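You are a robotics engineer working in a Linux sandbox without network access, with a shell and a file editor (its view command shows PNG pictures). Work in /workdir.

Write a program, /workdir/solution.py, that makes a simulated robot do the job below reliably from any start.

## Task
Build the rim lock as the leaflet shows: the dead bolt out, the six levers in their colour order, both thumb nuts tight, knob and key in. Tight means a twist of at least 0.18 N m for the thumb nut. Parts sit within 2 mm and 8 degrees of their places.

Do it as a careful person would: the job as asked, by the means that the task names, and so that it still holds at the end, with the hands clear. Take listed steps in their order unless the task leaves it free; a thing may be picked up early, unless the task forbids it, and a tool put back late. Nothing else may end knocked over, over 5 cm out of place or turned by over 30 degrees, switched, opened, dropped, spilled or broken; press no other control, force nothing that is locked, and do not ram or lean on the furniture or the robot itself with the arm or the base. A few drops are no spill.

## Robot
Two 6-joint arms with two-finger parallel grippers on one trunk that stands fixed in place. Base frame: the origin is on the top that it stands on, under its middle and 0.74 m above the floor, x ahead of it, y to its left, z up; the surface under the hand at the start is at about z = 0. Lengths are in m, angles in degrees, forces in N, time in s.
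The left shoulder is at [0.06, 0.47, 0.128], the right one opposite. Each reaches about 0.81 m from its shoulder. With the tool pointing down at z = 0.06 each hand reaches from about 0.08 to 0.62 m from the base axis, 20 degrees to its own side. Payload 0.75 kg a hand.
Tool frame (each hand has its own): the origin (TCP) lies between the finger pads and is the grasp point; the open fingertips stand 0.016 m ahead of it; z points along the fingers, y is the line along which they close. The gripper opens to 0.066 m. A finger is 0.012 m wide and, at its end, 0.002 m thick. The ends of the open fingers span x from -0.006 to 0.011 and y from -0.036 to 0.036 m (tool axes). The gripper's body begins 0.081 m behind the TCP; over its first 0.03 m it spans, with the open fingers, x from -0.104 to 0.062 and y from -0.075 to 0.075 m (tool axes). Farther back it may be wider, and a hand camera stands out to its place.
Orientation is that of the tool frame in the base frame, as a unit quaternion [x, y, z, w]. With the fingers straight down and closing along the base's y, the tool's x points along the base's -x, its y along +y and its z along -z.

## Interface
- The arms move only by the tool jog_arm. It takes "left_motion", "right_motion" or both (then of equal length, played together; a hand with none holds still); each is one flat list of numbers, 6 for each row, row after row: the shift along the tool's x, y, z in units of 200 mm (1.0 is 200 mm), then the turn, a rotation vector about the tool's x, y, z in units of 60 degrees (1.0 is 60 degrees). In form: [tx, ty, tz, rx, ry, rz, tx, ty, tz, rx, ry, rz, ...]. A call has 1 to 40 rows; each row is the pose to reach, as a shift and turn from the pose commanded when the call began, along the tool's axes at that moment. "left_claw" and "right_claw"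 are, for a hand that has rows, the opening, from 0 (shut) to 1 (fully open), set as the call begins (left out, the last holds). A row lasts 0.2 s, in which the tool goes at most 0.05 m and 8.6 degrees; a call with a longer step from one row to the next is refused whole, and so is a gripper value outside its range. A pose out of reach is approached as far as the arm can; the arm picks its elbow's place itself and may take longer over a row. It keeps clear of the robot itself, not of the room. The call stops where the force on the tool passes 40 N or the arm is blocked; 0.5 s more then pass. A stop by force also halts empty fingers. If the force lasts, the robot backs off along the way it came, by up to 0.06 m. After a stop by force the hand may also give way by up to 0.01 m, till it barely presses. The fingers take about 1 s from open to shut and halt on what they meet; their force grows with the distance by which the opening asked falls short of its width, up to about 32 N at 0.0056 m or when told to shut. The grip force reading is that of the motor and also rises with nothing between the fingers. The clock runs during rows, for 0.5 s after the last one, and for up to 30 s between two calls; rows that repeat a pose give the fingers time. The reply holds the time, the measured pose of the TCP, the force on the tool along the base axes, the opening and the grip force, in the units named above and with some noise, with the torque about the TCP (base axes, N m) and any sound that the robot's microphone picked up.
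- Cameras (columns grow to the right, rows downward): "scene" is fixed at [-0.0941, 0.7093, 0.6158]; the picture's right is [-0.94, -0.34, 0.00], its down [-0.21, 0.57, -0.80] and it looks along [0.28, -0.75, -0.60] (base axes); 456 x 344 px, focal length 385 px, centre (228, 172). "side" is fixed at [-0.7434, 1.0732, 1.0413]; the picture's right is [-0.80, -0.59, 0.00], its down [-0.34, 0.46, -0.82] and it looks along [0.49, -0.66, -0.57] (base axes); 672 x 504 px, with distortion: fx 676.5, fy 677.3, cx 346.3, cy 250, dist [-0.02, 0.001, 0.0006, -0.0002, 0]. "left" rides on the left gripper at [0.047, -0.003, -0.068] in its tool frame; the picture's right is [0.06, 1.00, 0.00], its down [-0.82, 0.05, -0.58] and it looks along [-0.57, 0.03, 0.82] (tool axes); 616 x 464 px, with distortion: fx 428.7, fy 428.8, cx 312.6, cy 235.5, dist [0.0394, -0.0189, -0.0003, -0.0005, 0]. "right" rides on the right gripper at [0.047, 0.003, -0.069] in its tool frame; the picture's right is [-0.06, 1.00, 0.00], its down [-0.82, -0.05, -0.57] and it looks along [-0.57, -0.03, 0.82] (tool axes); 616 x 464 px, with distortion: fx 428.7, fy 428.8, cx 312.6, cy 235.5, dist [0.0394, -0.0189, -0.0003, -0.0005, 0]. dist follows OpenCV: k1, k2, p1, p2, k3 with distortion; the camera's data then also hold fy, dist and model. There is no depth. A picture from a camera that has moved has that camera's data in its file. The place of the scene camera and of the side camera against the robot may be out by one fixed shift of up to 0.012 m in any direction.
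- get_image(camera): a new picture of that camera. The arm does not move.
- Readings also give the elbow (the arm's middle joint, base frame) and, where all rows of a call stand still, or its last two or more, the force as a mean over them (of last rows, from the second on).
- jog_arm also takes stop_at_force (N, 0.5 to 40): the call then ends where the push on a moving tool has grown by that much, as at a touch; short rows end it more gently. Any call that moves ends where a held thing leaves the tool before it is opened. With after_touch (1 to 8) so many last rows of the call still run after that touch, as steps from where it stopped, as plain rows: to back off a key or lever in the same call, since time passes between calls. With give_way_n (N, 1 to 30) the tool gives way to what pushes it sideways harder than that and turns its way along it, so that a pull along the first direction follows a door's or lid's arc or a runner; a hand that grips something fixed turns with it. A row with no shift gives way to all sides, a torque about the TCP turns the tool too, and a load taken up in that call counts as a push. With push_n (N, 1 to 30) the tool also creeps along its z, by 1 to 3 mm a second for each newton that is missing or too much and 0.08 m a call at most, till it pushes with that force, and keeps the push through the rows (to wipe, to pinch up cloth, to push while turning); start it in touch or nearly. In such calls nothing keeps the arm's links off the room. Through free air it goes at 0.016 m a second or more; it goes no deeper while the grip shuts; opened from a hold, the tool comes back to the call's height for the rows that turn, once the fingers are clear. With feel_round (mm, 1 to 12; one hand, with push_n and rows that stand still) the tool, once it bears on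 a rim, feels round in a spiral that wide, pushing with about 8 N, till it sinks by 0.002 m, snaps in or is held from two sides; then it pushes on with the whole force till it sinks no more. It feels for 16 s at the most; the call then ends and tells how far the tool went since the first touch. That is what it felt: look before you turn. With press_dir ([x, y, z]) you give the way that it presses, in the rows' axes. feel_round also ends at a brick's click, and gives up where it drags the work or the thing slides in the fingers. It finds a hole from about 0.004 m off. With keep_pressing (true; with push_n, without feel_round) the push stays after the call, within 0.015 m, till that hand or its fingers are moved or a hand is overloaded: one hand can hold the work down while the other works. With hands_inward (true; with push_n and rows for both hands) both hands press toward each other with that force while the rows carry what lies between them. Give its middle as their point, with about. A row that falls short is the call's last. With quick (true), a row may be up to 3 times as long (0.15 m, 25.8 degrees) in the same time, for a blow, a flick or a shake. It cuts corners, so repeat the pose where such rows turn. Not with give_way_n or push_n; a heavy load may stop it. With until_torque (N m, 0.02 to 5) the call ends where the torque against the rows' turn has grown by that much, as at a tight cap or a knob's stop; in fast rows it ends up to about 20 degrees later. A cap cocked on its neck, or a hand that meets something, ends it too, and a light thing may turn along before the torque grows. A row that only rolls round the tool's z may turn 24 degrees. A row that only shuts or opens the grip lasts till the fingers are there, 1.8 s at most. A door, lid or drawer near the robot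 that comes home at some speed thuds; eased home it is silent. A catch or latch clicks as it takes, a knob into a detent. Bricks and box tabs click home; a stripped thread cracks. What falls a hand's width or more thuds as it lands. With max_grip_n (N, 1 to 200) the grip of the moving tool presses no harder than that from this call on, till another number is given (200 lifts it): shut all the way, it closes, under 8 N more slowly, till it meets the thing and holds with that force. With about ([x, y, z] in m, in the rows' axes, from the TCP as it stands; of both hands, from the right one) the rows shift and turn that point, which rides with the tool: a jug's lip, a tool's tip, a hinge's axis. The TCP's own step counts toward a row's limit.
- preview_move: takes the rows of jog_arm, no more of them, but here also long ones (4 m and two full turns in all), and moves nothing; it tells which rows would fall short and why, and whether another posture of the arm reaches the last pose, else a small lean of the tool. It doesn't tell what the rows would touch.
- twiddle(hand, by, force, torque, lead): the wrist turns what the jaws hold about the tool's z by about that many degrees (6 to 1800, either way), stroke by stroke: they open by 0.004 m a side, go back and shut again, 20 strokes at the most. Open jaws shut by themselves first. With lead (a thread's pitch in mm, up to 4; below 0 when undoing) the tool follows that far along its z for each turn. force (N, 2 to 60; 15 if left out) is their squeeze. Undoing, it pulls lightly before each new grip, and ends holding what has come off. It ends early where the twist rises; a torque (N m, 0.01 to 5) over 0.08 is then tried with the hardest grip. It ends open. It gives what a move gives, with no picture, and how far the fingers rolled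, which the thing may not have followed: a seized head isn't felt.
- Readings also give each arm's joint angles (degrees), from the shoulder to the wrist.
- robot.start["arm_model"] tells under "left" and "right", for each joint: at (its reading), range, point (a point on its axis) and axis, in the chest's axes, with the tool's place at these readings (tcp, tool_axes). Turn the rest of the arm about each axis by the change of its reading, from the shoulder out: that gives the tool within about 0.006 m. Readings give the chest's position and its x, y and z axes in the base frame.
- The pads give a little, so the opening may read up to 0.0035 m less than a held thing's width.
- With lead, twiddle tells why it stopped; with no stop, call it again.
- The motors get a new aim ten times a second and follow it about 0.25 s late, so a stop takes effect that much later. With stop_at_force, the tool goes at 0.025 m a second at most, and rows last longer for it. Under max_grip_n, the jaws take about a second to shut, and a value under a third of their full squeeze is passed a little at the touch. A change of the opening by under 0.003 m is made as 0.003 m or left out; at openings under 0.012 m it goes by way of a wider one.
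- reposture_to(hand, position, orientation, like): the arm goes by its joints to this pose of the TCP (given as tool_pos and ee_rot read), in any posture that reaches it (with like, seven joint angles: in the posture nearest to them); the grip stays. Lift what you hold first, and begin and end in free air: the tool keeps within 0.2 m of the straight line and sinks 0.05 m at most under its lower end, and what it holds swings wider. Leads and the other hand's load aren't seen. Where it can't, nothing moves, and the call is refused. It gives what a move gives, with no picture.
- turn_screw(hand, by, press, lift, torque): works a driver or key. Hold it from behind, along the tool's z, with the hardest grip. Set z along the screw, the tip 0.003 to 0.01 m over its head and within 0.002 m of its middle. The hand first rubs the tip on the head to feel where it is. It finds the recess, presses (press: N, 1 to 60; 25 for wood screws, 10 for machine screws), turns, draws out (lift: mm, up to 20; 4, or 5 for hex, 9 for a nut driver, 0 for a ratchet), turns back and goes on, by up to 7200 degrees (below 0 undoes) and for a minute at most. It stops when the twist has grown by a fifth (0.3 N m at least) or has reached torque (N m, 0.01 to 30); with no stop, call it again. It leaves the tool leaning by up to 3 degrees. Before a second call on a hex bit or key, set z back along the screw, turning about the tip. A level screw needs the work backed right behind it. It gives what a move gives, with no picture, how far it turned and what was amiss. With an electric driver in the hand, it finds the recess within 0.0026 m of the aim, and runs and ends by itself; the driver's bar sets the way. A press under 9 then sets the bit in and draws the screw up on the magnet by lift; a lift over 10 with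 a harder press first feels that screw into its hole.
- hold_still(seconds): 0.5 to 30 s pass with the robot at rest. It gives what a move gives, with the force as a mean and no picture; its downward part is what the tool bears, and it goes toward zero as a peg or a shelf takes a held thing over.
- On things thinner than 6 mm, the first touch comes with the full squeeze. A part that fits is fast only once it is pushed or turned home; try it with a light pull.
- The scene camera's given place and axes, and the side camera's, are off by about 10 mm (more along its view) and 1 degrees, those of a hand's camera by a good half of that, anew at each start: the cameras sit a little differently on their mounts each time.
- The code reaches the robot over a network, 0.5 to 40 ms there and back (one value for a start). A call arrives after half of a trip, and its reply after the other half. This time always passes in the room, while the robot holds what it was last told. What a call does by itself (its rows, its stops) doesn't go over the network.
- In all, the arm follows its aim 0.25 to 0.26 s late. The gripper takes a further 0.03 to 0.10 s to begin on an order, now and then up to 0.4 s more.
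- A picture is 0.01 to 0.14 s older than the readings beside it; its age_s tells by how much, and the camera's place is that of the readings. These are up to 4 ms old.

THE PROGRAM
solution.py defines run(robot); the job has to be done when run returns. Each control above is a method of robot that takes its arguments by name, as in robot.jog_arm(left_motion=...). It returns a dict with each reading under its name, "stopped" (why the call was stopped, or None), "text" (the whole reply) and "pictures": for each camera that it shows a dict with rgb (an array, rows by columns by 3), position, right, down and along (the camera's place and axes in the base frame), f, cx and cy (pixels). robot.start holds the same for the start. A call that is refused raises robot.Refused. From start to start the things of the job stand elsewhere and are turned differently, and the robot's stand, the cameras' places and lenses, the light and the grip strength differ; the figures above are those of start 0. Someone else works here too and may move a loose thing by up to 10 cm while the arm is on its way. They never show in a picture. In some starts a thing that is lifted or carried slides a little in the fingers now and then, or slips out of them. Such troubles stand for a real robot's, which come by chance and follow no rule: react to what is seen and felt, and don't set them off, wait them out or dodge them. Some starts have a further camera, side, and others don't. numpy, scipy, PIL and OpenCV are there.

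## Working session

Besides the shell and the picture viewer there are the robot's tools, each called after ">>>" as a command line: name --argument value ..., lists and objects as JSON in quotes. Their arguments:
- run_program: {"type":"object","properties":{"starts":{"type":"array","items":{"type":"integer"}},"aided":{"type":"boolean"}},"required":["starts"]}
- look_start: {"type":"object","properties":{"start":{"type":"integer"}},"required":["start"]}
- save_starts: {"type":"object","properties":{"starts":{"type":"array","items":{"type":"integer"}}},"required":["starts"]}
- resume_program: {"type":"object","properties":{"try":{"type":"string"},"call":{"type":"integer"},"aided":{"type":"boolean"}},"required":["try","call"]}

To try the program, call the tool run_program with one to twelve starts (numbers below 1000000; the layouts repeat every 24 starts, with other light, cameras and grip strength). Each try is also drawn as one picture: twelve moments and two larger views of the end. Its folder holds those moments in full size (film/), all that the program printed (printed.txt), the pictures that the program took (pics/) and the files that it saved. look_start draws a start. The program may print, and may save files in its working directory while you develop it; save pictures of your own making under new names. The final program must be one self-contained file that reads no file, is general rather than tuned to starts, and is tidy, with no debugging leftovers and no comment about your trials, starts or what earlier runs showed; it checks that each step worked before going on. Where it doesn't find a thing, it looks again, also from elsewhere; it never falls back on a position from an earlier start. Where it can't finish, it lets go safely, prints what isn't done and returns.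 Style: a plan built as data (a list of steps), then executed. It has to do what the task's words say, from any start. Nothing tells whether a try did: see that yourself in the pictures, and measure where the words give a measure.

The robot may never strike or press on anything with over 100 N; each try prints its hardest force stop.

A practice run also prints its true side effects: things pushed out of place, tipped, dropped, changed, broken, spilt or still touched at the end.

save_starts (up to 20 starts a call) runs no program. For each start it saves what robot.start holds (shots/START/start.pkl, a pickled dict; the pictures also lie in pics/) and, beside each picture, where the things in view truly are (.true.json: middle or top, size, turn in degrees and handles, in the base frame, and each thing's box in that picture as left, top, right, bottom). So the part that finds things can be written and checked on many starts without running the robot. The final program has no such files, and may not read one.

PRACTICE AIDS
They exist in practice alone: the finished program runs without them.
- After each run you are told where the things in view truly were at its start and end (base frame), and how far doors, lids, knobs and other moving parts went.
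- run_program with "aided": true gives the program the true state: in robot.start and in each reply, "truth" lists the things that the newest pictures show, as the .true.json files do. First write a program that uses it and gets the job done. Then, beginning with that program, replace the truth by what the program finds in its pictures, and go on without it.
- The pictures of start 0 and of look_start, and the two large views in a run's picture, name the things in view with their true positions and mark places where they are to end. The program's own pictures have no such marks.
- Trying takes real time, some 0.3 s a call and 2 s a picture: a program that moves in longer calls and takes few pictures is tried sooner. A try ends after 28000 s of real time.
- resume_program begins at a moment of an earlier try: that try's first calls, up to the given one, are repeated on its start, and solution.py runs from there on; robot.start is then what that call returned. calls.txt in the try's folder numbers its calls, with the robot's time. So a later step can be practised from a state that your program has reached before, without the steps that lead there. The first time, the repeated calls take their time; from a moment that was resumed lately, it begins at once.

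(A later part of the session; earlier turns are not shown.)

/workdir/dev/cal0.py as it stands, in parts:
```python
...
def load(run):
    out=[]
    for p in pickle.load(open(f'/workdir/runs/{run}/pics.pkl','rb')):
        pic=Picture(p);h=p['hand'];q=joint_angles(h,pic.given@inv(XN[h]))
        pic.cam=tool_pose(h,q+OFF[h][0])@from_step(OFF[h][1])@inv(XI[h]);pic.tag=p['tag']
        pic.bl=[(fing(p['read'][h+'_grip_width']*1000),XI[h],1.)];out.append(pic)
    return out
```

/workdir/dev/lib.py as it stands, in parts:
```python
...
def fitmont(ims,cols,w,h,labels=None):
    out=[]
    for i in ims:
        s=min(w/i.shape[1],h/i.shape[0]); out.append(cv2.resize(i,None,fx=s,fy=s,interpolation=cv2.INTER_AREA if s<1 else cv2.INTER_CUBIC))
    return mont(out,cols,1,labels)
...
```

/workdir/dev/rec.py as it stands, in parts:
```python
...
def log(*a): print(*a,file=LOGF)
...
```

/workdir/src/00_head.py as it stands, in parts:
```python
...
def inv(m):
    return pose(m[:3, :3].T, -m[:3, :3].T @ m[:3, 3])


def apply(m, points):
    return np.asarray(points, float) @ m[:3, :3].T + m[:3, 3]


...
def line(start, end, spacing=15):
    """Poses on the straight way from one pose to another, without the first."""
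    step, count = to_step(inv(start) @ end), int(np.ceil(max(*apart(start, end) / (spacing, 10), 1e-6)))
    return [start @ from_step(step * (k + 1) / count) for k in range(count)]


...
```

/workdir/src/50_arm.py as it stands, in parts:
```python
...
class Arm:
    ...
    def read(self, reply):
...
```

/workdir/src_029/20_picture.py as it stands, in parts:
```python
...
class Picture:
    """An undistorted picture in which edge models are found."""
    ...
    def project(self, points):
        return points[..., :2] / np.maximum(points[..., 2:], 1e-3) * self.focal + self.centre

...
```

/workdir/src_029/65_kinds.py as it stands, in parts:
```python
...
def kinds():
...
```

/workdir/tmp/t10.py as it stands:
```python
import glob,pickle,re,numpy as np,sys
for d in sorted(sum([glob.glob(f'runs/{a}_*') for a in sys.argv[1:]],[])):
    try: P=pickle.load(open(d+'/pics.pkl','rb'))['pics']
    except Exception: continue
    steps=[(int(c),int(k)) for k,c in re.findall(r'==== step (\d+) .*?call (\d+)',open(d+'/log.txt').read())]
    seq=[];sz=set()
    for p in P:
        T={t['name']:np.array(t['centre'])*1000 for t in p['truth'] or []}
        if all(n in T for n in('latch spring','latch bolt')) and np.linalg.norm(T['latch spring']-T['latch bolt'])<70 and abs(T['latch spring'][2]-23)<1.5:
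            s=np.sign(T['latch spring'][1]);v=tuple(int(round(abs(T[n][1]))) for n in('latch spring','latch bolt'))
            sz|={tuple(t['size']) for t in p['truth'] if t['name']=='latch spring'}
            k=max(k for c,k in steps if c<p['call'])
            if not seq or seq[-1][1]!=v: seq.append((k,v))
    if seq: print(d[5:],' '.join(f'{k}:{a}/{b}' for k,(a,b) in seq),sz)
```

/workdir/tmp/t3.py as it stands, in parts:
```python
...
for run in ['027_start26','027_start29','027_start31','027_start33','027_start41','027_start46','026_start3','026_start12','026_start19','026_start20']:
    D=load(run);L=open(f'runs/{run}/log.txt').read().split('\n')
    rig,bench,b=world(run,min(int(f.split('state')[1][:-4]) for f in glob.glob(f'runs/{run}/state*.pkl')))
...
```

```bash
cd /workdir && ls && wc -l src/* && cat mk.sh && cat src/90_plan.py src/95_run.py
```

```text
dev
mk.sh
pics
runs
shots
solution.py
src
src_022
src_025
src_026
src_028
src_029
start0
tmp
   108 src/00_head.py
   133 src/10_shape.py
   131 src/20_picture.py
    63 src/25_chart.py
    55 src/30_kin.py
   209 src/40_models.py
   221 src/50_arm.py
   107 src/52_view.py
    39 src/55_calib.py
   168 src/60_rig.py
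   147 src/65_kinds.py
   331 src/70_bench.py
   151 src/75_planner.py
   215 src/80_fitter.py
   283 src/85_builder.py
    63 src/90_plan.py
    16 src/95_run.py
  2440 total
#!/bin/bash
# mk.sh LAST [run step]
cd /workdir
cat src/*.py dev/rec.py dev/x_run.py > solution.py
echo "LAST=$1" >> solution.py
if [ -n "$2" ]; then echo "RESUME=('$2',$3)" >> solution.py; grep "==== step $3 " runs/$2/log.txt; else echo "RESUME=None" >> solution.py; fi
python3 -c "import ast;ast.parse(open('solution.py').read())"
# ---------------------------------------------------------------- the plan

SEAT_LIMITS = np.array([1.7, 1.7, 2, 4.5, 4.5, 6])
# A part that another passes through, the height down to which that keeps to it, and what helps it on from there.
Gate = collections.namedtuple("Gate", "name height coaxing")


class FitStep:
    """A part goes down onto its seat, which is given in the axes of the thing that it sits on.

    entry: its height when it first meets something; lead: the point of it that is aimed; play: its room in x, y and heading;
    drop: how far it may fall into place; enough: how near it must get; through: its Gate;
    slides: nothing holds it along x; pushed: a later step pushes it out along x; pitches: those of the grips that will do;
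    beside: where it shows best, in x and y from its hole; wobble: how loosely it sits; coaxing: what helps it in.
    """
    action = staticmethod(Builder.fit)

    def __init__(self, name, on, seat, entry, lead=(0, 0, 0), play=(0.5, 0.5, 1.5), drop=3, enough=2.5, through=None,
                 slides=False, pushed=False, pitches=(-90, 90), screwed=False, beside=(0, 0), wobble=1, coaxing=PECKING):
        self.name, self.on, self.seat, self.entry, self.lead, self.play = name, on, seat, entry, lead, play
        self.drop, self.enough, self.through, self.slides = drop, enough, through, slides
        self.pitches, self.screwed, self.beside, self.coaxing = pitches, screwed, beside, coaxing
        most = SEAT_LIMITS * (wobble, wobble, 1, wobble, wobble, wobble)
        self.limits = -most - (3 * pushed, 0, 0, 0, 0, 0), most

    def allows(self, grip, slack=1):
        return self.pitches[0] - slack < grip.pitch < self.pitches[1] + slack and grip.slant < 60


class PushStep:
    """A bolt is pushed out to its seat, if need be, by the face at this x of its own."""
    action = staticmethod(Builder.push_out)

    def __init__(self, name, face):
        self.name, self.face = name, face


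LEVER_ORDER = "red", "white", "blue", "black", "green", "purple"
BOLT_OUT, LATCH_OUT = PushStep("dead bolt", 22.3), PushStep("latch", 9.1)
PLAN = [
    FitStep("dead bolt", "case", at(15.87, -6, FLOOR), 22.45, lead=(44, 0, 0), play=(0.6, 0.4, 0.7), slides=True, pushed=True),
    BOLT_OUT,
    *[FitStep(colour + " lever", "dead bolt", at(STUMP - 47.9, 0, 3 + 2.5 * k), 19.45 - 2.5 * k, lead=(47.9, 0, 0),
              play=(0.4, 0.8, 0.8)) for k, colour in enumerate(LEVER_ORDER)],
    FitStep("key bush", "case", at(*KEY_PIN, FLOOR), 18.4, play=(0.5, 0.5, 5), drop=9),
    FitStep("packing washer", "case", at(*PIVOT, FLOOR + 18), 4.5, play=(0.8, 0.8, 5), pitches=(-20, 20)),
    FitStep("latch", "case", at(30.4, 27.8, FLOOR), 22.45, lead=(30, 0, 0), play=(0.6, 0.4, 0.7), drop=10, slides=True, pushed=True),
    LATCH_OUT,
    FitStep("latch spring", "case", at(-31.3, 28, -10.4), 5.7, play=(0.6, 0.5, 2), slides=True, pitches=(-20, 20)),
    FitStep("follower", "case", at(*FOLLOWER_HOLE, FLOOR), 16.8, play=(0.4, 0.4, 2), drop=0, enough=1.6,
            through=Gate("latch", 4, PECKING)),
    LATCH_OUT,
    BOLT_OUT,
    FitStep("cover", "case", at(0, 0, 0), 12, lead=(0, -33, 0), play=(0.5, 0.5, 0.4)),
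    *[FitStep("thumb nut", "case", at(*stud, COVER_THICKNESS), 9.5, play=(0.5, 0.5, 5), enough=1.8, pitches=(0, 0), screwed=True,
              coaxing=FEELING) for stud in STUDS],
    FitStep("key", "case", at(*KEYHOLE, -13.4), 15.9, play=(0.4, 0.4, 1), enough=1.8, through=Gate("cover", 12, ROCKING),
            beside=(8, 0), wobble=1.6, coaxing=FEELING),
    FitStep("knob", "follower", at(0, 0, 3.2), 34.3, play=(0.4, 0.4, 3), pitches=(20, 60), wobble=1.8),
]
PART_NAMES = [step.name for step in PLAN if isinstance(step, FitStep)]




def run(robot):
    rig = Rig(robot)
    bench = Bench(rig, PART_NAMES)
    builder, left = Builder(rig, bench), list(PLAN)
    try:
        bench.survey()
        while left:
            builder.carry_out(left[0])
            left.pop(0)
        print("The lock is built.")
    except Exception as trouble:
        print(f"Stopped: {trouble}. Not done: {', '.join(step.name for step in left)}.")
        builder.snagged = True
    builder.withdraw()
```

```bash
cd /workdir && cat src/85_builder.py
```

```text
# ---------------------------------------------------------------- building the lock

THREAD_START = 5.0  # how high a nut stands when it meets the thread
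RUNNING_TWIST, TIGHT_TWIST, AMPLE_TWIST = 0.15, 0.20, 0.24  # N m beyond the wrist's friction


class Builder(Handler):
    """Carries out the steps of the plan."""

    def choose(self, part, good_enough):
        """The best Move to the seat and, unless that is cheap, the best one to a free spot; one of them is not None."""
        for daring in (0, 1.2, 3, 6):
            planner = Planner(self.rig, self.bench, part, daring)
            move = planner.direct(part.place)
            aside = None if move and move.cost < good_enough else planner.roundabout()
            if move or aside:
                return move, aside
        raise Snag(f"there is no way to take the {part.name}")

    def fetch(self, part):
        """Takes a part with a grip that can also fit it; if there is no good one, first puts it down better."""
        for go in range(5):
            if go:
                self.bench.find(part)
            move, aside = self.choose(part, 12 + 8 * go)
            note("move", move and (move.arm.side, round(move.cost, 1), move.take.opening, move.take.short, move.leave.opening, move.leave.short, round(180 - lean(move.take.place @ move.grip.place)), round(180 - lean(move.leave.place @ move.grip.place))))
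            note("aside" if aside else "-", aside and (aside.arm.side, round(aside.cost, 1), aside.take.opening, aside.take.short, aside.leave.opening, aside.leave.short, round(180 - lean(aside.take.place @ aside.grip.place)), round(180 - lean(aside.leave.place @ aside.grip.place))))
            if move and not (aside and aside.cost < move.cost):
                self.take(part, move)
                return move.arm
            self.take(part, aside)
            self.set_down(aside.arm)
        raise Snag(f"the {part.name} does not come to lie well")

    def plan_leave(self, step, arm, before=None):
        """How the part, as it sits in the hand, can be left on its seat; else it is put down to be taken anew."""
        part, grip, seats = arm.held, self.held_grip(arm), arm.held.seats()
        if before:
            seats = [(apart(before.place, seat)[1] / 5, seat) for _, seat in seats]
        leave = Planner(self.rig, self.bench, part).leave(arm, grip, seats, step.drop + min(step.drop, 2.5))
        if leave is None or not step.allows(grip, 5):
            self.set_down(arm)
            raise Snag(f"the {part.name} sat badly in the fingers")
        return leave

    def peek(self, arm):
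        """Looks at the case past a part that hides it, from a little aside."""
        home, (shape, things), room = arm.hand, self.landmark(), self.rig.room(arm)
        blockers, options = [(arm.held.shape, inv(arm.camera) @ arm.in_hand, 1.5)], []
        view = self.rig.picture(arm)
        for spin in spins(45):
            hand = at(*apply(spin, (30, 0, 12))) @ home
            if posture_cost(arm, hand) is not None and room.gap(hand_bulk(round(arm.width)), hand) > 8:
                place = inv(hand @ arm.camera) @ self.bench.case.place
                options.append((len(view.visible(shape, place, blockers + view.blockers([]))[0]), hand))
        if options:
            arm.glide(max(options, key=lambda option: option[0])[1])
            self.set_by_case(self.rig.picture(arm))
            arm.glide(home)

    def sink(self, step, arm, tip, gate, goal, end):
        """Takes a frame on the hand down by way of a gate to a height over its goal; tells whether it got there."""
        arm.settle(raised(gate, step.entry + 3.5), tip, (0.9, 0.9, 2, 2, 2, 1.5 * step.play[2]), goes=5)
        note("over", arm.miss(goal, tip), end)
        led, coaxing = tip, step.coaxing if arm.held.grip.slant < 20 else PECKING
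        if step.through:
            led = self.lower(arm, gate, tip, step.entry, step.through.height, step.play, 1.2, coaxing)
            coaxing = step.through.coaxing
        if led is None or self.lower(arm, goal, led, step.entry, end, step.play, step.enough, coaxing) is None:
            return False
        if step.slides:
            arm.settle(raised(goal, end + 0.5), tip, (0.5, 1, 2, 3, 3, 3), goes=3, free=False)
            note("slid", arm.miss(goal, tip))
        return True

    def insert(self, step, arm):
        """Brings the part in the hand down onto its seat; returns how to leave it there."""
        base, case = arm.held.base, self.bench.case
        guide = self.bench.named(step.through.name)[0] if step.through else base
        leave, up = self.plan_leave(step, arm), at(*apply(rz(heading(case.place)), (*step.beside, step.entry + 10)))
        self.rig.travel(arm, up @ leave.place @ inv(arm.in_hand))
        for _ in range(6):
            self.check_hold(arm)
            view = self.rig.picture(arm)
            self.look_in_hand(view)
            if not self.set_by_case(view):
                self.peek(arm)
            elif guide is not case:
                self.look_at_part(view, guide, spread(.5, .4, .05, .05, .05, .4))
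            leave = self.plan_leave(step, arm, leave)
            if apart(arm.hand @ arm.in_hand, leave.place)[1] > 5:
                self.rig.travel(arm, up @ leave.place @ inv(arm.in_hand))
                continue
            goal = at(*apply(base.place @ step.seat, step.lead)) @ rz(heading(case.place))
            tip, end = arm.in_hand @ inv(leave.place) @ goal, THREAD_START if step.screwed else leave.short
            gate = level(guide.place @ inv(case.place @ guide.seat) @ goal, goal[2, 3]) if step.through else goal
            if self.sink(step, arm, tip, gate, goal, end):
                return leave
            arm.glide(raised(goal, step.entry + 6) @ inv(tip))
            arm.glide(up @ goal @ inv(tip))
        self.set_down(arm)
        raise Snag(f"the {step.name} does not go in")

    def grip_nut(self, arm, nut):
        """Turns the open hand back, centres its axis on the nut and shuts it; returns how far it may turn."""
        def centre(within):
            goal = pose(rz(heading(arm.hand)) @ rx(180), apply(nut.place, (0, 0, 4.5)))
            return arm.settle(goal, inv(from_step(arm.offsets[9:])) @ at(0, 0, FINGER_TIP), (within, within, 1.2 * within, 2, 2, 20), 4)

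        room, load = self.rig.room(arm, nut), hand_bulk(round(arm.width))
        angles = [a for a in range(-165, 166, 15) if room.gap(load, arm.fix @ arm.chain(np.r_[arm.q[:5], a])[-1]) < 1]
        first = max([a + 15 for a in angles if a < arm.q[5]], default=-165)
        last = min([a - 15 for a in angles if a > arm.q[5]], default=165)
        if not centre(2.5):
            raise Snag("the hand is not over the nut")
        arm.roll(first, 23)
        if not self.look_at_part(self.rig.picture(arm), nut, spread(.5, .5, .5, .1, .1, .1)):
            raise Snag("the nut does not show between the fingers")
        centre(1.1)
        note("centred", to_step(inv(self.bench.case.place) @ nut.place)[:3])
        arm.work_fingers(0)
        if arm.width < 23:
            raise Snag("the fingers did not close on the nut")
        return last

    def screw(self, arm, nut):
        """Runs a nut down its stud in strokes of the wrist, slowly near the end, and tightens it; the fingers end open."""
        arm.roll(min(arm.aim[5] + 90, 165), 5, until_torque=RUNNING_TWIST)
        friction, opening = [], 34
        self.let_go(arm, opening, arm.hand @ arm.in_hand)
        nut.cov = spread(.5, .5, .5, .5, .5, .5)
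        for _ in range(14):
            last = self.grip_nut(arm, nut)
            arm.roll(arm.aim[5] + 3, 1.5)
            friction.append(arm.twist)
            stride = 21 if self.off_seat(nut, nut.step.seat)[2] > 2.2 else 5
            free = arm.twist < AMPLE_TWIST and arm.roll(last, stride, until_torque=RUNNING_TWIST)
            note("stroke", len(friction), free, friction[-1], arm.twist, arm.width, arm.q[5], arm.force)
            tight = not free and self.tighten(arm, min(np.median(friction), 0.1))
            arm.work_fingers(opening)
            if tight:
                return
            nut.place = raised(nut.place, -0.7 * free)
        raise Snag("the nut does not come tight")

    def tighten(self, arm, friction):
        """Turns on by a few degrees at most, as the fingers then slide; tells whether the wrist bears the twist wanted."""
        twists = []
        while len(twists) < 3 or len(twists) < 6 and np.mean(twists[-3:]) < AMPLE_TWIST:
            arm.roll(arm.aim[5] + (1 if twists else 3), 3.1)
            note("  tighten", arm.q[5], arm.aim[5] - arm.q[5], arm.twist, arm.width)
            twists.append(arm.twist - friction)
        return np.mean(twists[-3:]) > TIGHT_TWIST

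    def off_seat(self, part, seat):
        """The step from a seat in the case's axes to the part's place, about the part's middle."""
        middle = at(*part.kind.middle)
        return to_step(inv(self.bench.case.place @ seat @ middle) @ part.place @ middle)

    def see_seat(self, part, seat, view):
        """How far a view shows the part off a seat; None if it does not show there."""
        self.set_by_case(view)
        part.place, part.cov = self.bench.case.place @ seat, spread(1.2, 1, 0.7, 2, 2, 2)
        if not self.look_at_part(view, part, 0):
            return None
        if part.kind.stacked and self.bench.likeness([view], part.kind, part.place) < 0.25:
            return None
        miss, middle = self.off_seat(part, seat), at(*part.kind.middle)
        note("seated", miss, self.bench.likeness([view], part.kind, part.place))
        turned = rz(miss[5] * (len(part.kind.twins) == 1))
        part.place = self.bench.case.place @ seat @ middle @ at(*miss[:2], 0) @ turned @ inv(middle)
        return miss

    def look_at_seat(self, part, seat, earlier=()):
        point = apply(self.bench.case.place @ seat, part.kind.patch).mean(axis=0)
        return self.rig.look(point, 140 + part.kind.size / 2, unlike=earlier)

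    def seated(self, step, part, views=()):
        """Whether the part is on its seat, by the views given or by one more; if so, it belongs to the lock from now on."""
        seat, views = part.base.seat @ step.seat, list(views)
        for k in range(len(views) + 1):
            view = views[k] if k < len(views) else self.look_at_seat(part, seat, views)
            miss = view and self.see_seat(part, seat, view)
            if miss is not None and np.all(step.limits[0] < miss) and np.all(miss < step.limits[1]):
                part.seat = seat
                return True
        return False

    def on_thread(self, step, nut):
        miss = self.off_seat(nut, step.seat)
        return np.linalg.norm(miss[:2]) < 3 and miss[2] < THREAD_START + 2.5 and lean(nut.place) < 12

    def fit(self, step):
        """Takes a part, brings it to its seat and checks that it sits there."""
        part = min((part for part in self.bench.named(step.name) if part.seat is None), key=lambda part: part.place is None)
        part.step, part.base = step, self.bench.named(step.on)[0]
        if not part.sure:
            last, seat = part.place, part.base.seat @ step.seat
            near = last is not None and np.linalg.norm(self.off_seat(part, seat)[:2]) < 6
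            if near and not step.screwed and self.seated(step, part):
                return
            part.place = last
            self.bench.find(part)
        part.sure = False
        if step.screwed and self.on_thread(step, part):
            part.place = level(part.place, part.place[2, 3])
            move = Planner(self.rig, self.bench, part).direct(part.place)
            if move is None:
                raise Lost("the nut on its stud is out of reach")
            arm = move.arm
            self.grasp(part, move)
        else:
            arm = self.fetch(part)
            leave = self.insert(step, arm)
        if step.screwed:
            self.screw(arm, part)
        else:
            self.let_go(arm, leave.opening, leave.place)
        self.back_off(arm)
        if not self.seated(step, part, [self.rig.picture(arm)]):
            raise Snag(f"the {part.name} does not sit right")

    def push_out(self, step):
        """Where a bolt has come to lie too far in, the shut fingertips push it out by a face of its head."""
        part, views, tips = self.bench.named(step.name)[0], [], at(PAD_MIDDLE, 0, FINGER_TIP)
        for _ in range(6):
            views += filter(None, [self.look_at_seat(part, part.seat, views[-1:])])
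            miss = self.see_seat(part, part.seat, views[-1]) if views else None
            if miss is None:
                continue
            if miss[0] > -1:
                return
            start = at(step.face - 7, 0, 12)
            options = [(posture_cost(arm, part.place @ start @ spin @ DOWN @ inv(tips)), arm, start @ spin @ DOWN)
                       for arm in self.rig.arms for spin in (rz(90), rz(-90))]
            _, arm, start = min((option for option in options if option[0] is not None), key=lambda option: option[0])
            arm.take_aim()
            self.rig.travel(arm, raised(part.place @ start @ inv(tips), 25), 0)
            arm.work_fingers(0)
            self.set_by_case(self.rig.picture(arm))
            arm.settle(raised(part.place @ start, 14), tips, (1.5, 1, 3, 2, 2, 2), goes=3)
            arm.glide(part.place @ start @ inv(tips))
            arm.settle(part.place @ start, tips, (1.5, 1.5, 1, 2, 2, 2), goes=3)
            touch = part.shape.gap(hand_bulk(0), start @ inv(tips))
            goal = part.place @ at(touch - miss[0], 0, 0) @ start
            for _ in range(5):
                left = (inv(part.place) @ (goal - arm.hand @ tips)[:, 3])[0]
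                note("push", left, arm.miss(goal, tips), arm.force)
                if left < 0.3:
                    break
                arm.nudge(goal, tips, (1.5, 0.4, 1, 2, 2, 2), free=False)
            arm.glide(raised(part.place @ start @ inv(tips), 30))
        raise Lost(f"the {part.name} does not come out far enough")

    def carry_out(self, step):
        for arm in self.rig.arms:
            arm.caution = CAUTION
        for _ in range(8):
            try:
                for arm in self.rig.arms if self.snagged else ():
                    self.recover(arm)
                self.snagged = False
                return step.action(self, step)
            except Snag as snag:
                print(f"{step.name}: {snag}")
                note("SNAG", snag)
                self.snagged = True
        raise Lost(f"the {step.name} could not be fitted")

    def withdraw(self):
        """Leaves both hands empty and clear of the work, as far as they can be."""
        for arm, _ in itertools.product(self.rig.arms, range(2)):
            try:
                if self.snagged:
                    self.recover(arm)
                self.rig.park(arm)
            except (Snag, Lost) as trouble:
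                print(f"The {arm.side} hand could not withdraw: {trouble}")
                self.snagged = True
```

```bash
cd /workdir && ls start0 start0/pics; ls runs | tail -12; ls runs/030_start48; ls shots/1000 shots/1000/pics; python3 - <<'E'
import json
d=json.load(open('shots/1000/pics/000_scene.true.json'))
print(json.dumps(d)[:6000])
E
python3 tmp/t10.py 030
```

```text
start0:
pics

start0/pics:
000_left.json
000_left.png
000_right.json
000_right.png
000_scene.json
000_scene.png
000_side.json
000_side.png
029_start29
029_start31
029_start41
029_start46
030_start48
030_start58
030_start59
030_start62
030_start63
030_start66
033_start0
033_start10
calls.txt
film
film.png
log.txt
pics
pics.pkl
printed.txt
solution.py
state0.pkl
state1.pkl
state10.pkl
state11.pkl
state12.pkl
state13.pkl
state14.pkl
state15.pkl
state16.pkl
state17.pkl
state18.pkl
state19.pkl
state2.pkl
state20.pkl
state21.pkl
state3.pkl
state4.pkl
state5.pkl
state6.pkl
state7.pkl
state8.pkl
state9.pkl
texts.txt
shots/1000:
pics
start.pkl

shots/1000/pics:
000_left.json
000_left.png
000_left.true.json
000_right.json
000_right.png
000_right.true.json
000_scene.json
000_scene.png
000_scene.true.json
000_side.json
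000_side.png
000_side.true.json
{"time_s": 0.0, "things": [{"name": "dead bolt", "centre": [0.234, 0.192, 0.031], "size": [0.12, 0.022, 0.022], "yaw": 89.0, "tilt": 0, "foot_top_z": [0.02, 0.042], "box": [196, 212, 216, 256]}, {"name": "red-marked lever", "centre": [0.213, -0.17, 0.021], "size": [0.077, 0.029, 0.002], "yaw": 95.0, "tilt": 0, "foot_top_z": [0.02, 0.023], "box": [184, 131, 197, 148]}, {"name": "white-marked lever", "centre": [0.28, -0.262, 0.021], "size": [0.077, 0.029, 0.002], "yaw": 95.0, "tilt": 0, "foot_top_z": [0.02, 0.023], "box": [161, 118, 169, 133]}, {"name": "blue-marked lever", "centre": [0.156, -0.175, 0.021], "size": [0.077, 0.029, 0.002], "yaw": 95.0, "tilt": 0, "foot_top_z": [0.02, 0.023], "box": [204, 130, 217, 144]}, {"name": "black-marked lever", "centre": [0.222, -0.268, 0.021], "size": [0.077, 0.029, 0.002], "yaw": 95.0, "tilt": 0, "foot_top_z": [0.02, 0.023], "box": [177, 117, 188, 130]}, {"name": "green-marked lever", "centre": [0.271, -0.165, 0.021], "size": [0.077, 0.029, 0.002], "yaw": 95.0, "tilt": 0, "foot_top_z": [0.02, 0.023], "box": [164, 134, 176, 151]}, {"name": "purple-marked lever", "centre": [0.165, -0.273, 0.021], "size": [0.077, 0.029, 0.002], "yaw": 95.0, "tilt": 0, "foot_top_z": [0.02, 0.023], "box": [195, 115, 207, 127]}, {"name": "packing washer", "centre": [0.117, 0.29, 0.022], "size": [0.016, 0.016, 0.003], "yaw": 89.0, "tilt": 0, "foot_top_z": [0.02, 0.023], "box": [270, 256, 279, 264]}, {"name": "key bush", "centre": [0.306, 0.244, 0.005], "size": [0.014, 0.014, 0.009], "yaw": 166.0, "tilt": 0, "foot_top_z": [0.0, 0.009], "box": [171, 260, 178, 268]}, {"name": "latch bolt", "centre": [0.178, 0.193, 0.029], "size": [0.089, 0.026, 0.018], "yaw": 89.0, "tilt": 0, "foot_top_z": [0.02, 0.038], "box": [222, 209, 242,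 246]}, {"name": "knob follower", "centre": [0.038, 0.356, 0.012], "size": [0.024, 0.016, 0.024], "yaw": -179.0, "tilt": 0, "foot_top_z": [0.0, 0.024], "box": [318, 276, 334, 292]}, {"name": "latch spring", "centre": [0.235, 0.298, 0.016], "size": [0.009, 0.009, 0.03], "yaw": -1.0, "tilt": 90, "foot_top_z": [0.012, 0.021], "box": [212, 268, 219, 284]}, {"name": "rim lock cover", "centre": [0.016, -0.249, 0.03], "size": [0.124, 0.092, 0.015], "yaw": 80.0, "tilt": 0, "foot_top_z": [0.022, 0.037], "box": [234, 108, 268, 129]}, {"name": "door knob", "centre": [0.022, -0.091, 0.034], "size": [0.039, 0.04, 0.068], "yaw": 56.0, "tilt": 0, "foot_top_z": [0.0, 0.068], "box": [257, 130, 272, 154]}, {"name": "pipe key", "centre": [0.116, 0.223, 0.042], "size": [0.007, 0.027, 0.06], "yaw": 89.0, "tilt": 0, "foot_top_z": [0.012, 0.072], "box": [259, 216, 273, 239]}, {"name": "thumb nut", "centre": [0.15, 0.371, 0.007], "size": [0.026, 0.026, 0.013], "yaw": 24.0, "tilt": 0, "foot_top_z": [0.0, 0.013], "box": [263, 296, 278, 311]}]}
030_start48 12:21/38 17:21/39 17:20/39 17:20/40 18:21/39 18:21/38 {(0.009, 0.009, 0.03)}
030_start58 12:21/39 17:20/40 18:19/40 {(0.009, 0.009, 0.03)}
030_start59 12:19/41 18:19/40 18:19/41 20:20/40 {(0.009, 0.009, 0.03)}
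030_start62 12:19/40 13:21/39 17:20/39 18:22/38 19:21/38 {(0.009, 0.009, 0.03)}
030_start66 12:20/39 {(0.009, 0.009, 0.03)}
```

```bash
cd /workdir && grep -n -i -A14 "def latch\|def spring\|def case\|def follower" src/40_models.py | head -120
```

```text
72:def case_shape():
73-    """The case, with the origin in the middle of the top of its walls."""
74-    s, plate, floor = Shape(), PLATE, FLOOR
75-    inside = [(62, -17.4), (58.9, -17.4), (58.9, -42.9), (-58.9, -42.9), (-58.9, 42.9), (58.9, 42.9), (58.9, 38.4)]
76-    s.prism(np.vstack([[(62, 38.4)], rectangle(-62.05, 62.05, -46.05, 46.05, 2.5), inside]), floor, 0, solid=False)
77-    for x0, x1, y0, y1 in ((-61, 61, 43, 46), (-61, 61, -46, -43), (-62, -59, -43, 43), (59, 62, -43, -17.5),
78-                           (59, 62, 38.5, 43)):
79-        s.bulk(x0, x1, y0, y1, plate, 0)
80-    s.bulk(-61, 62, -45, 45, plate, floor).box(58.9, 62.05, 5.4, 17.65, floor, 0)
81-    s.mark([(62, -17.4, floor), (62, 5.4, floor)]).mark([(62, 17.65, floor), (62, 38.4, floor)])
82-    s.mark(np.c_[circle(*FOLLOWER_HOLE, 6.43)[[*range(24), 0]], np.full(25, floor)])
83-    for stud in STUDS:
84-        s.rod(*stud, 5.07, floor, 0).lathe(*stud, [(2.22, 0), (2.22, 11), (1.6, 12)])
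85-    s.rod(*PIVOT, 1.75, floor, 0).rod(*KEY_PIN, 1.57, floor, -4.1).box(-51.15, -47.5, 20.9, 35.1, floor, -3.5)
86-    cradle = [(-7.8, floor), (7.8, floor), (7.8, -9.2), (5, -9.2), (5, -14.9), (-5, -14.9), (-5, -9.2), (-7.8, -9.2)]
--
120:def latch_shape():
121-    frame = np.array([(-44.7, 0), (27, 0), (27, 17.5), (9.1, 17.5), (9.1, 6), (-38.95, 6), (-38.95, 16.8), (-44.7, 16.8)])
122-    s = Shape().prism(frame, -13, 13, place=rx(90), solid=False).box(-38.95, 3, -8.9, 8.9, 0, 6, hole=True)
123-    s.bulk(-44.7, -39, -13, 13, 0, 16.8).bulk(9.1, 27, -13, 13, 0, 17.5).bulk(3, 9.1, -13, 13, 0, 6)
124-    s.bulk(-39, 3, 8.9, 13, 0, 6).bulk(-39, 3, -13, -8.9, 0, 6)
125-    return s.prism(np.array([(27, 0), (44.7, 0), (44.7, 1.7), (31.5, 17.8), (27, 17.8)]), -10, 10, place=rx(90))
126-
127-
128:def follower_shape():
129-    s = Shape().rod(0, 0, 8.25, 0, 21.8).rod(0, 0, 6.1, -2.4, 0).box(-3.7, 3.7, -3.7, 3.7, -2.4, 21.8, hole=True)
130-    return s.box(-15.55, -4.3, -7.05, 7.05, 0, 9)
131-
132-
133-def cover_shape():
134-    top = COVER_THICKNESS
135-    arc = circle(*KEYHOLE, 3.92, 18, -60)[:16]
136-    s = Shape().prism(rectangle(-62, 62, -46.2, 46.2, 3.5), top - 0.05, top, solid=False).bulk(-61, 61, -45, 45, 0, top)
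137-    for hole in (np.vstack([arc, [(-3.85, -42.65), (-0.05, -42.65)]]), *(circle(*stud, 2.7) for stud in STUDS)):
138-        s.mark(np.c_[np.vstack([hole, hole[:1]]), np.full(len(hole) + 1, top)])
139-    s.lathe(*FOLLOWER_HOLE, [(14, top), (14, 14), (13, 15)])
140-    return s.lathe(*FOLLOWER_HOLE, [(5, 14), (6.27, 15)], hole=True)
141-
142-
--
160:def spring_shape():
161-    return Shape(vague=3.0).rod(0, 0, 4.4, -15, 15, place=ry(90))
162-
163-
164-def board_shape(length, width):
165-    """A board on the table, with the origin in the middle of its top."""
166-    return Shape().box(-length / 2, length / 2, -width / 2, width / 2, -BOARD_HEIGHT, 0)
167-
168-
169-def parts_board_shape():
170-    s = board_shape(219, 199.3).add(ring_shape(10.9, 5.25, 0, 36.3), at(-70.2, 62, 0))
171-    s.add(ring_shape(9.75, 6.6, 0, 4.4), at(73.9, 0, 0))
172-    for x, y in itertools.product((60, 82), (-62.4, -49.6)):
173-        s.box(x - 2, x + 2, y - 1.5, y + 1.5, 0, 4.4)
174-    return s
```

```bash
cd /workdir && cat dev/pv.py; sed -n '/==== step 12/,/==== step 13/p' runs/030_start48/log.txt | cut -c1-220; sed -n '/==== step 12/,/==== step 13/p' runs/030_start59/log.txt | cut -c1-220
```

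```text
# pv.py run idx... : pictures of a run with believed places overlaid (append r for raw)
exec(open('/workdir/dev/data.py').read())
K=kinds();D=load(sys.argv[1]);ims=[];lab=[]
for a in sys.argv[2:]:
    k=int(a.rstrip('rzo'));p=D[k];pic=Picture(p);items=[]
    if 'o' in a:
        items=[(K[n].shape if n in K else case_shape(),inv(p['cam'])@M) for n,M in p['places'] if M is not None and (n in K or n=='case') and not(p['held'] and p['held'][0]==n) and np.linalg.norm((inv(p['cam'])@M)[:3,3])<250]
        if p['held']: items.append((K[p['held'][0]].shape,inv(p['Y'])@p['held'][1]))
    ims.append(overlay(pic,items,2,(130,40,490,312) if 'z' in a else None));lab.append(a)
n=len(ims);cols=1 if n==1 else 2 if n<=4 else 3;w=1500//cols if n>1 else 1100
cv2.imwrite('/workdir/tmp/a.png',fitmont(ims,cols,w,w*3//4,lab))
==== step 12 latch spring call 416 cpu 72 real 927
[416 p70] move ('right', np.float64(0.5), 23, 0, 15, 0, 0, 12)
[416 p70] - None
[420 p71] latch spring 0.52 106 [ 0.4   0.84 -0.08 -0.   -0.06 -0.06]
[423 p71] before grip [-0.65  0.   -0.66 -0.07 -0.94 -0.05] 0 [-0.1 -1.3  0. ]
[425 p71] after grip [-0.06 -0.26 -0.66  0.1  -0.8  -0.18] 7.6
[428 p72] in hand 0.48 78 [ 0.01 -0.36  0.06 -0.02 -1.57  1.78]
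[428 p72] case 0.8 101 [-0.15  0.07  0.08  0.13 -0.24  0.05]
[433 p72] over [-0.2  -1.05 -8.46  1.21 -1.71 -0.5 ] 0
[434 p72]   lower 0 [-0.47  0.08 -3.93  1.72 -1.93 -1.11] [0.8 0.4 2.9]
[435 p72]   lower 0 [-0.51 -0.17 -1.01  1.76 -1.78 -1.11] [-0.6 -0.8  3.8]
[436 p72]   lower 0 [-0.52 -0.17 -0.93  1.76 -1.77 -1.11] [0.4 0.4 3.2]
[437 p72] slid [-0.33 -0.01 -0.25  1.84 -2.01 -0.47]
[441 p73] case 0.67 346 [-0.57 -0.37 -0.05 -0.18  0.03  0.03]
[441 p73] latch spring 0.45 76 [ 0.96 -0.38 -0.15  0.05  0.33  0.24]
[441 p73] seated [ 0.96 -0.38 -0.15  0.05  0.33  0.24] 0.9
  truth latch spring [0.211, 0.021, 0.024] 1.0 90
==== step 13 follower call 441 cpu 73 real 1034
==== step 12 latch spring call 335 cpu 63 real 727
[335 p61] move ('right', np.float64(1.1), 23, 0, 15, 0, 0, 12)
[335 p61] - None
[338 p62] latch spring 0.62 97 [ 0.65  1.05 -0.1  -0.   -0.08 -0.15]
[341 p62] before grip [-0.34 -0.22 -0.65  0.05 -0.81 -0.12] 0 [ 1.  -1.5  1.2]
[343 p62] after grip [-0.32 -0.52 -0.46  0.11 -0.76 -0.13] 7.7
[346 p63] in hand 0.62 79 [-0.22 -0.12 -0.07 -0.02  1.79  0.46]
[346 p63] case 0.64 114 [-0.19 -0.46  0.35 -0.01 -0.1  -0.06]
[351 p63] over [-1.6   1.25 -4.85 -1.33  1.48  0.55] 0
[352 p63]   lower 0 [-1.34  0.28 -2.06 -1.78  1.09  0.7 ] [ 0.3 -1.1  2.4]
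[353 p63]   lower 0 [-1.23  0.19 -1.69 -1.85  1.06  0.62] [-0.3  0.5  6. ]
[355 p63] slid [-0.49 -0.   -1.15 -1.89  0.87  0.03]
[359 p64] case 0.64 328 [ 0.12 -0.09 -0.26 -0.07  0.13  0.02]
[359 p64] latch spring 0.45 102 [ 0.66 -0.13 -0.11  0.    0.96  0.47]
[359 p64] seated [ 0.66 -0.13 -0.11  0.    0.96  0.47] 0.81
  truth latch spring [0.21, 0.019, 0.024] 0.0 90
==== step 13 follower call 359 cpu 65 real 858
```

```bash
cd /workdir && python3 dev/pv.py 030_start59 64 64o 67 67o
```

```text
(no output)
```

View /workdir/tmp/a.png

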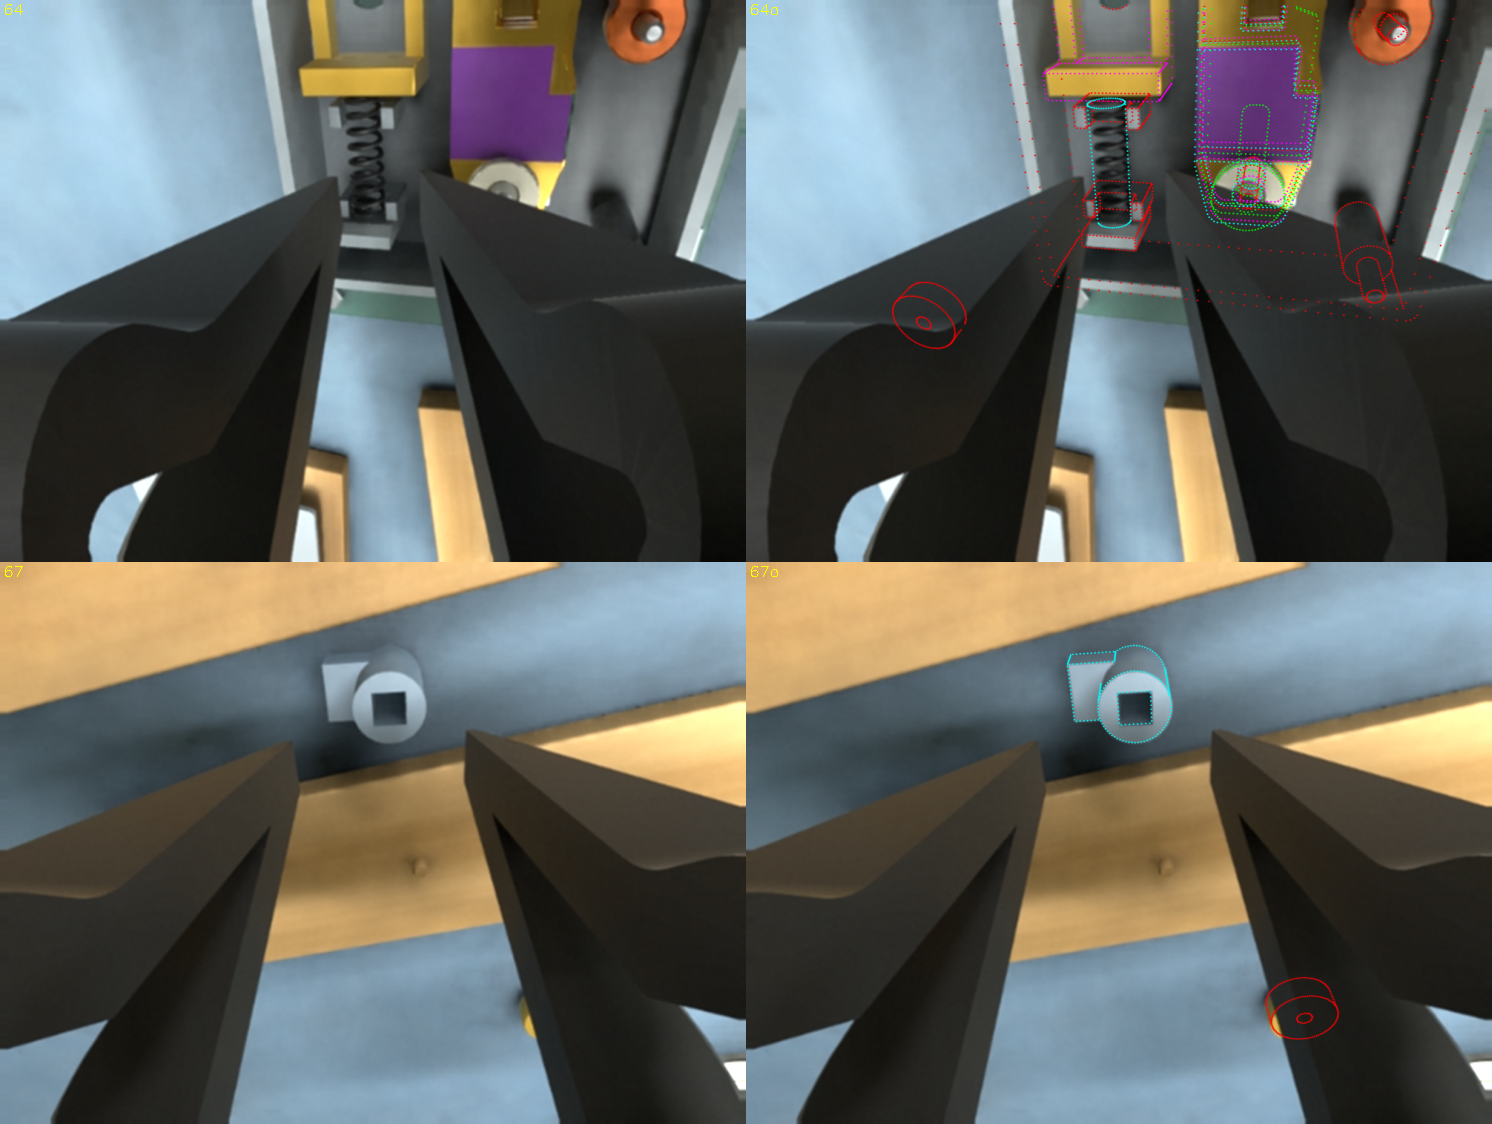

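```bash
cd /workdir && sed -n 86,92p src/40_models.py; cat > tmp/t11.py <<'E'
exec(open('/workdir/dev/data.py').read())
import re
K=kinds();ims=[];lab=[]
for run in ['030_start48','030_start58','030_start59','030_start62','030_start66','029_start29']:
    D=load(run)
    t=open(f'runs/{run}/log.txt').read()
    s=t[t.index('==== step 12'):t.index('==== step 13')]
    k=int(re.findall(r'p(\d+)\] seated',s)[-1]);p=D[k];pic=Picture(p)
    P=dict(p['places']);C=inv(p['cam'])@P['case']
    # rectify in plane z=-10.4
    xs=np.arange(-56,-6,0.1);ys=np.arange(16,40,0.1)
    X,Y=np.meshgrid(xs,ys);pts=np.c_[X.ravel(),Y.ravel(),np.full(X.size,-10.4)]
    uv=pic.project(apply(C,pts))
    uv=uv[0] if isinstance(uv,tuple) else uv
    im=cv2.remap(p['rgb'],uv[:,0].reshape(X.shape).astype('f'),uv[:,1].reshape(X.shape).astype('f'),cv2.INTER_CUBIC)
    im=np.ascontiguousarray((255*(im/255.)**0.6).astype('u1')[...,::-1])
    for x in (-47.5,-46.3,-16.3,-14.3): cv2.line(im,(int((x+56)*10),0),(int((x+56)*10),60),(0,0,255),1)
    ims.append(im);lab.append(run+' '+str(np.round(inv(C)[:3,3])))
cv2.imwrite('/workdir/tmp/a.png',fitmont(ims,2,750,360,lab))
E
python3 tmp/t11.py
```

```text
    cradle = [(-7.8, floor), (7.8, floor), (7.8, -9.2), (5, -9.2), (5, -14.9), (-5, -14.9), (-5, -9.2), (-7.8, -9.2)]
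    for x in (-19.5, -43.05):
        s.prism(np.array(cradle), x - 2.4, x + 2.4, place=at(0, 28, 0) @ rz(90) @ rx(90), solid=False)
        s.bulk(x - 2.4, x + 2.4, 20.2, 35.8, floor, -14.9)
    return s

Traceback (most recent call last):
  File "/workdir/tmp/t11.py", line 7, in <module>
    s=t[t.index('==== step 12'):t.index('==== step 13')]
        ~~~~~~~^^^^^^^^^^^^^^^^
ValueError: substring not found
```

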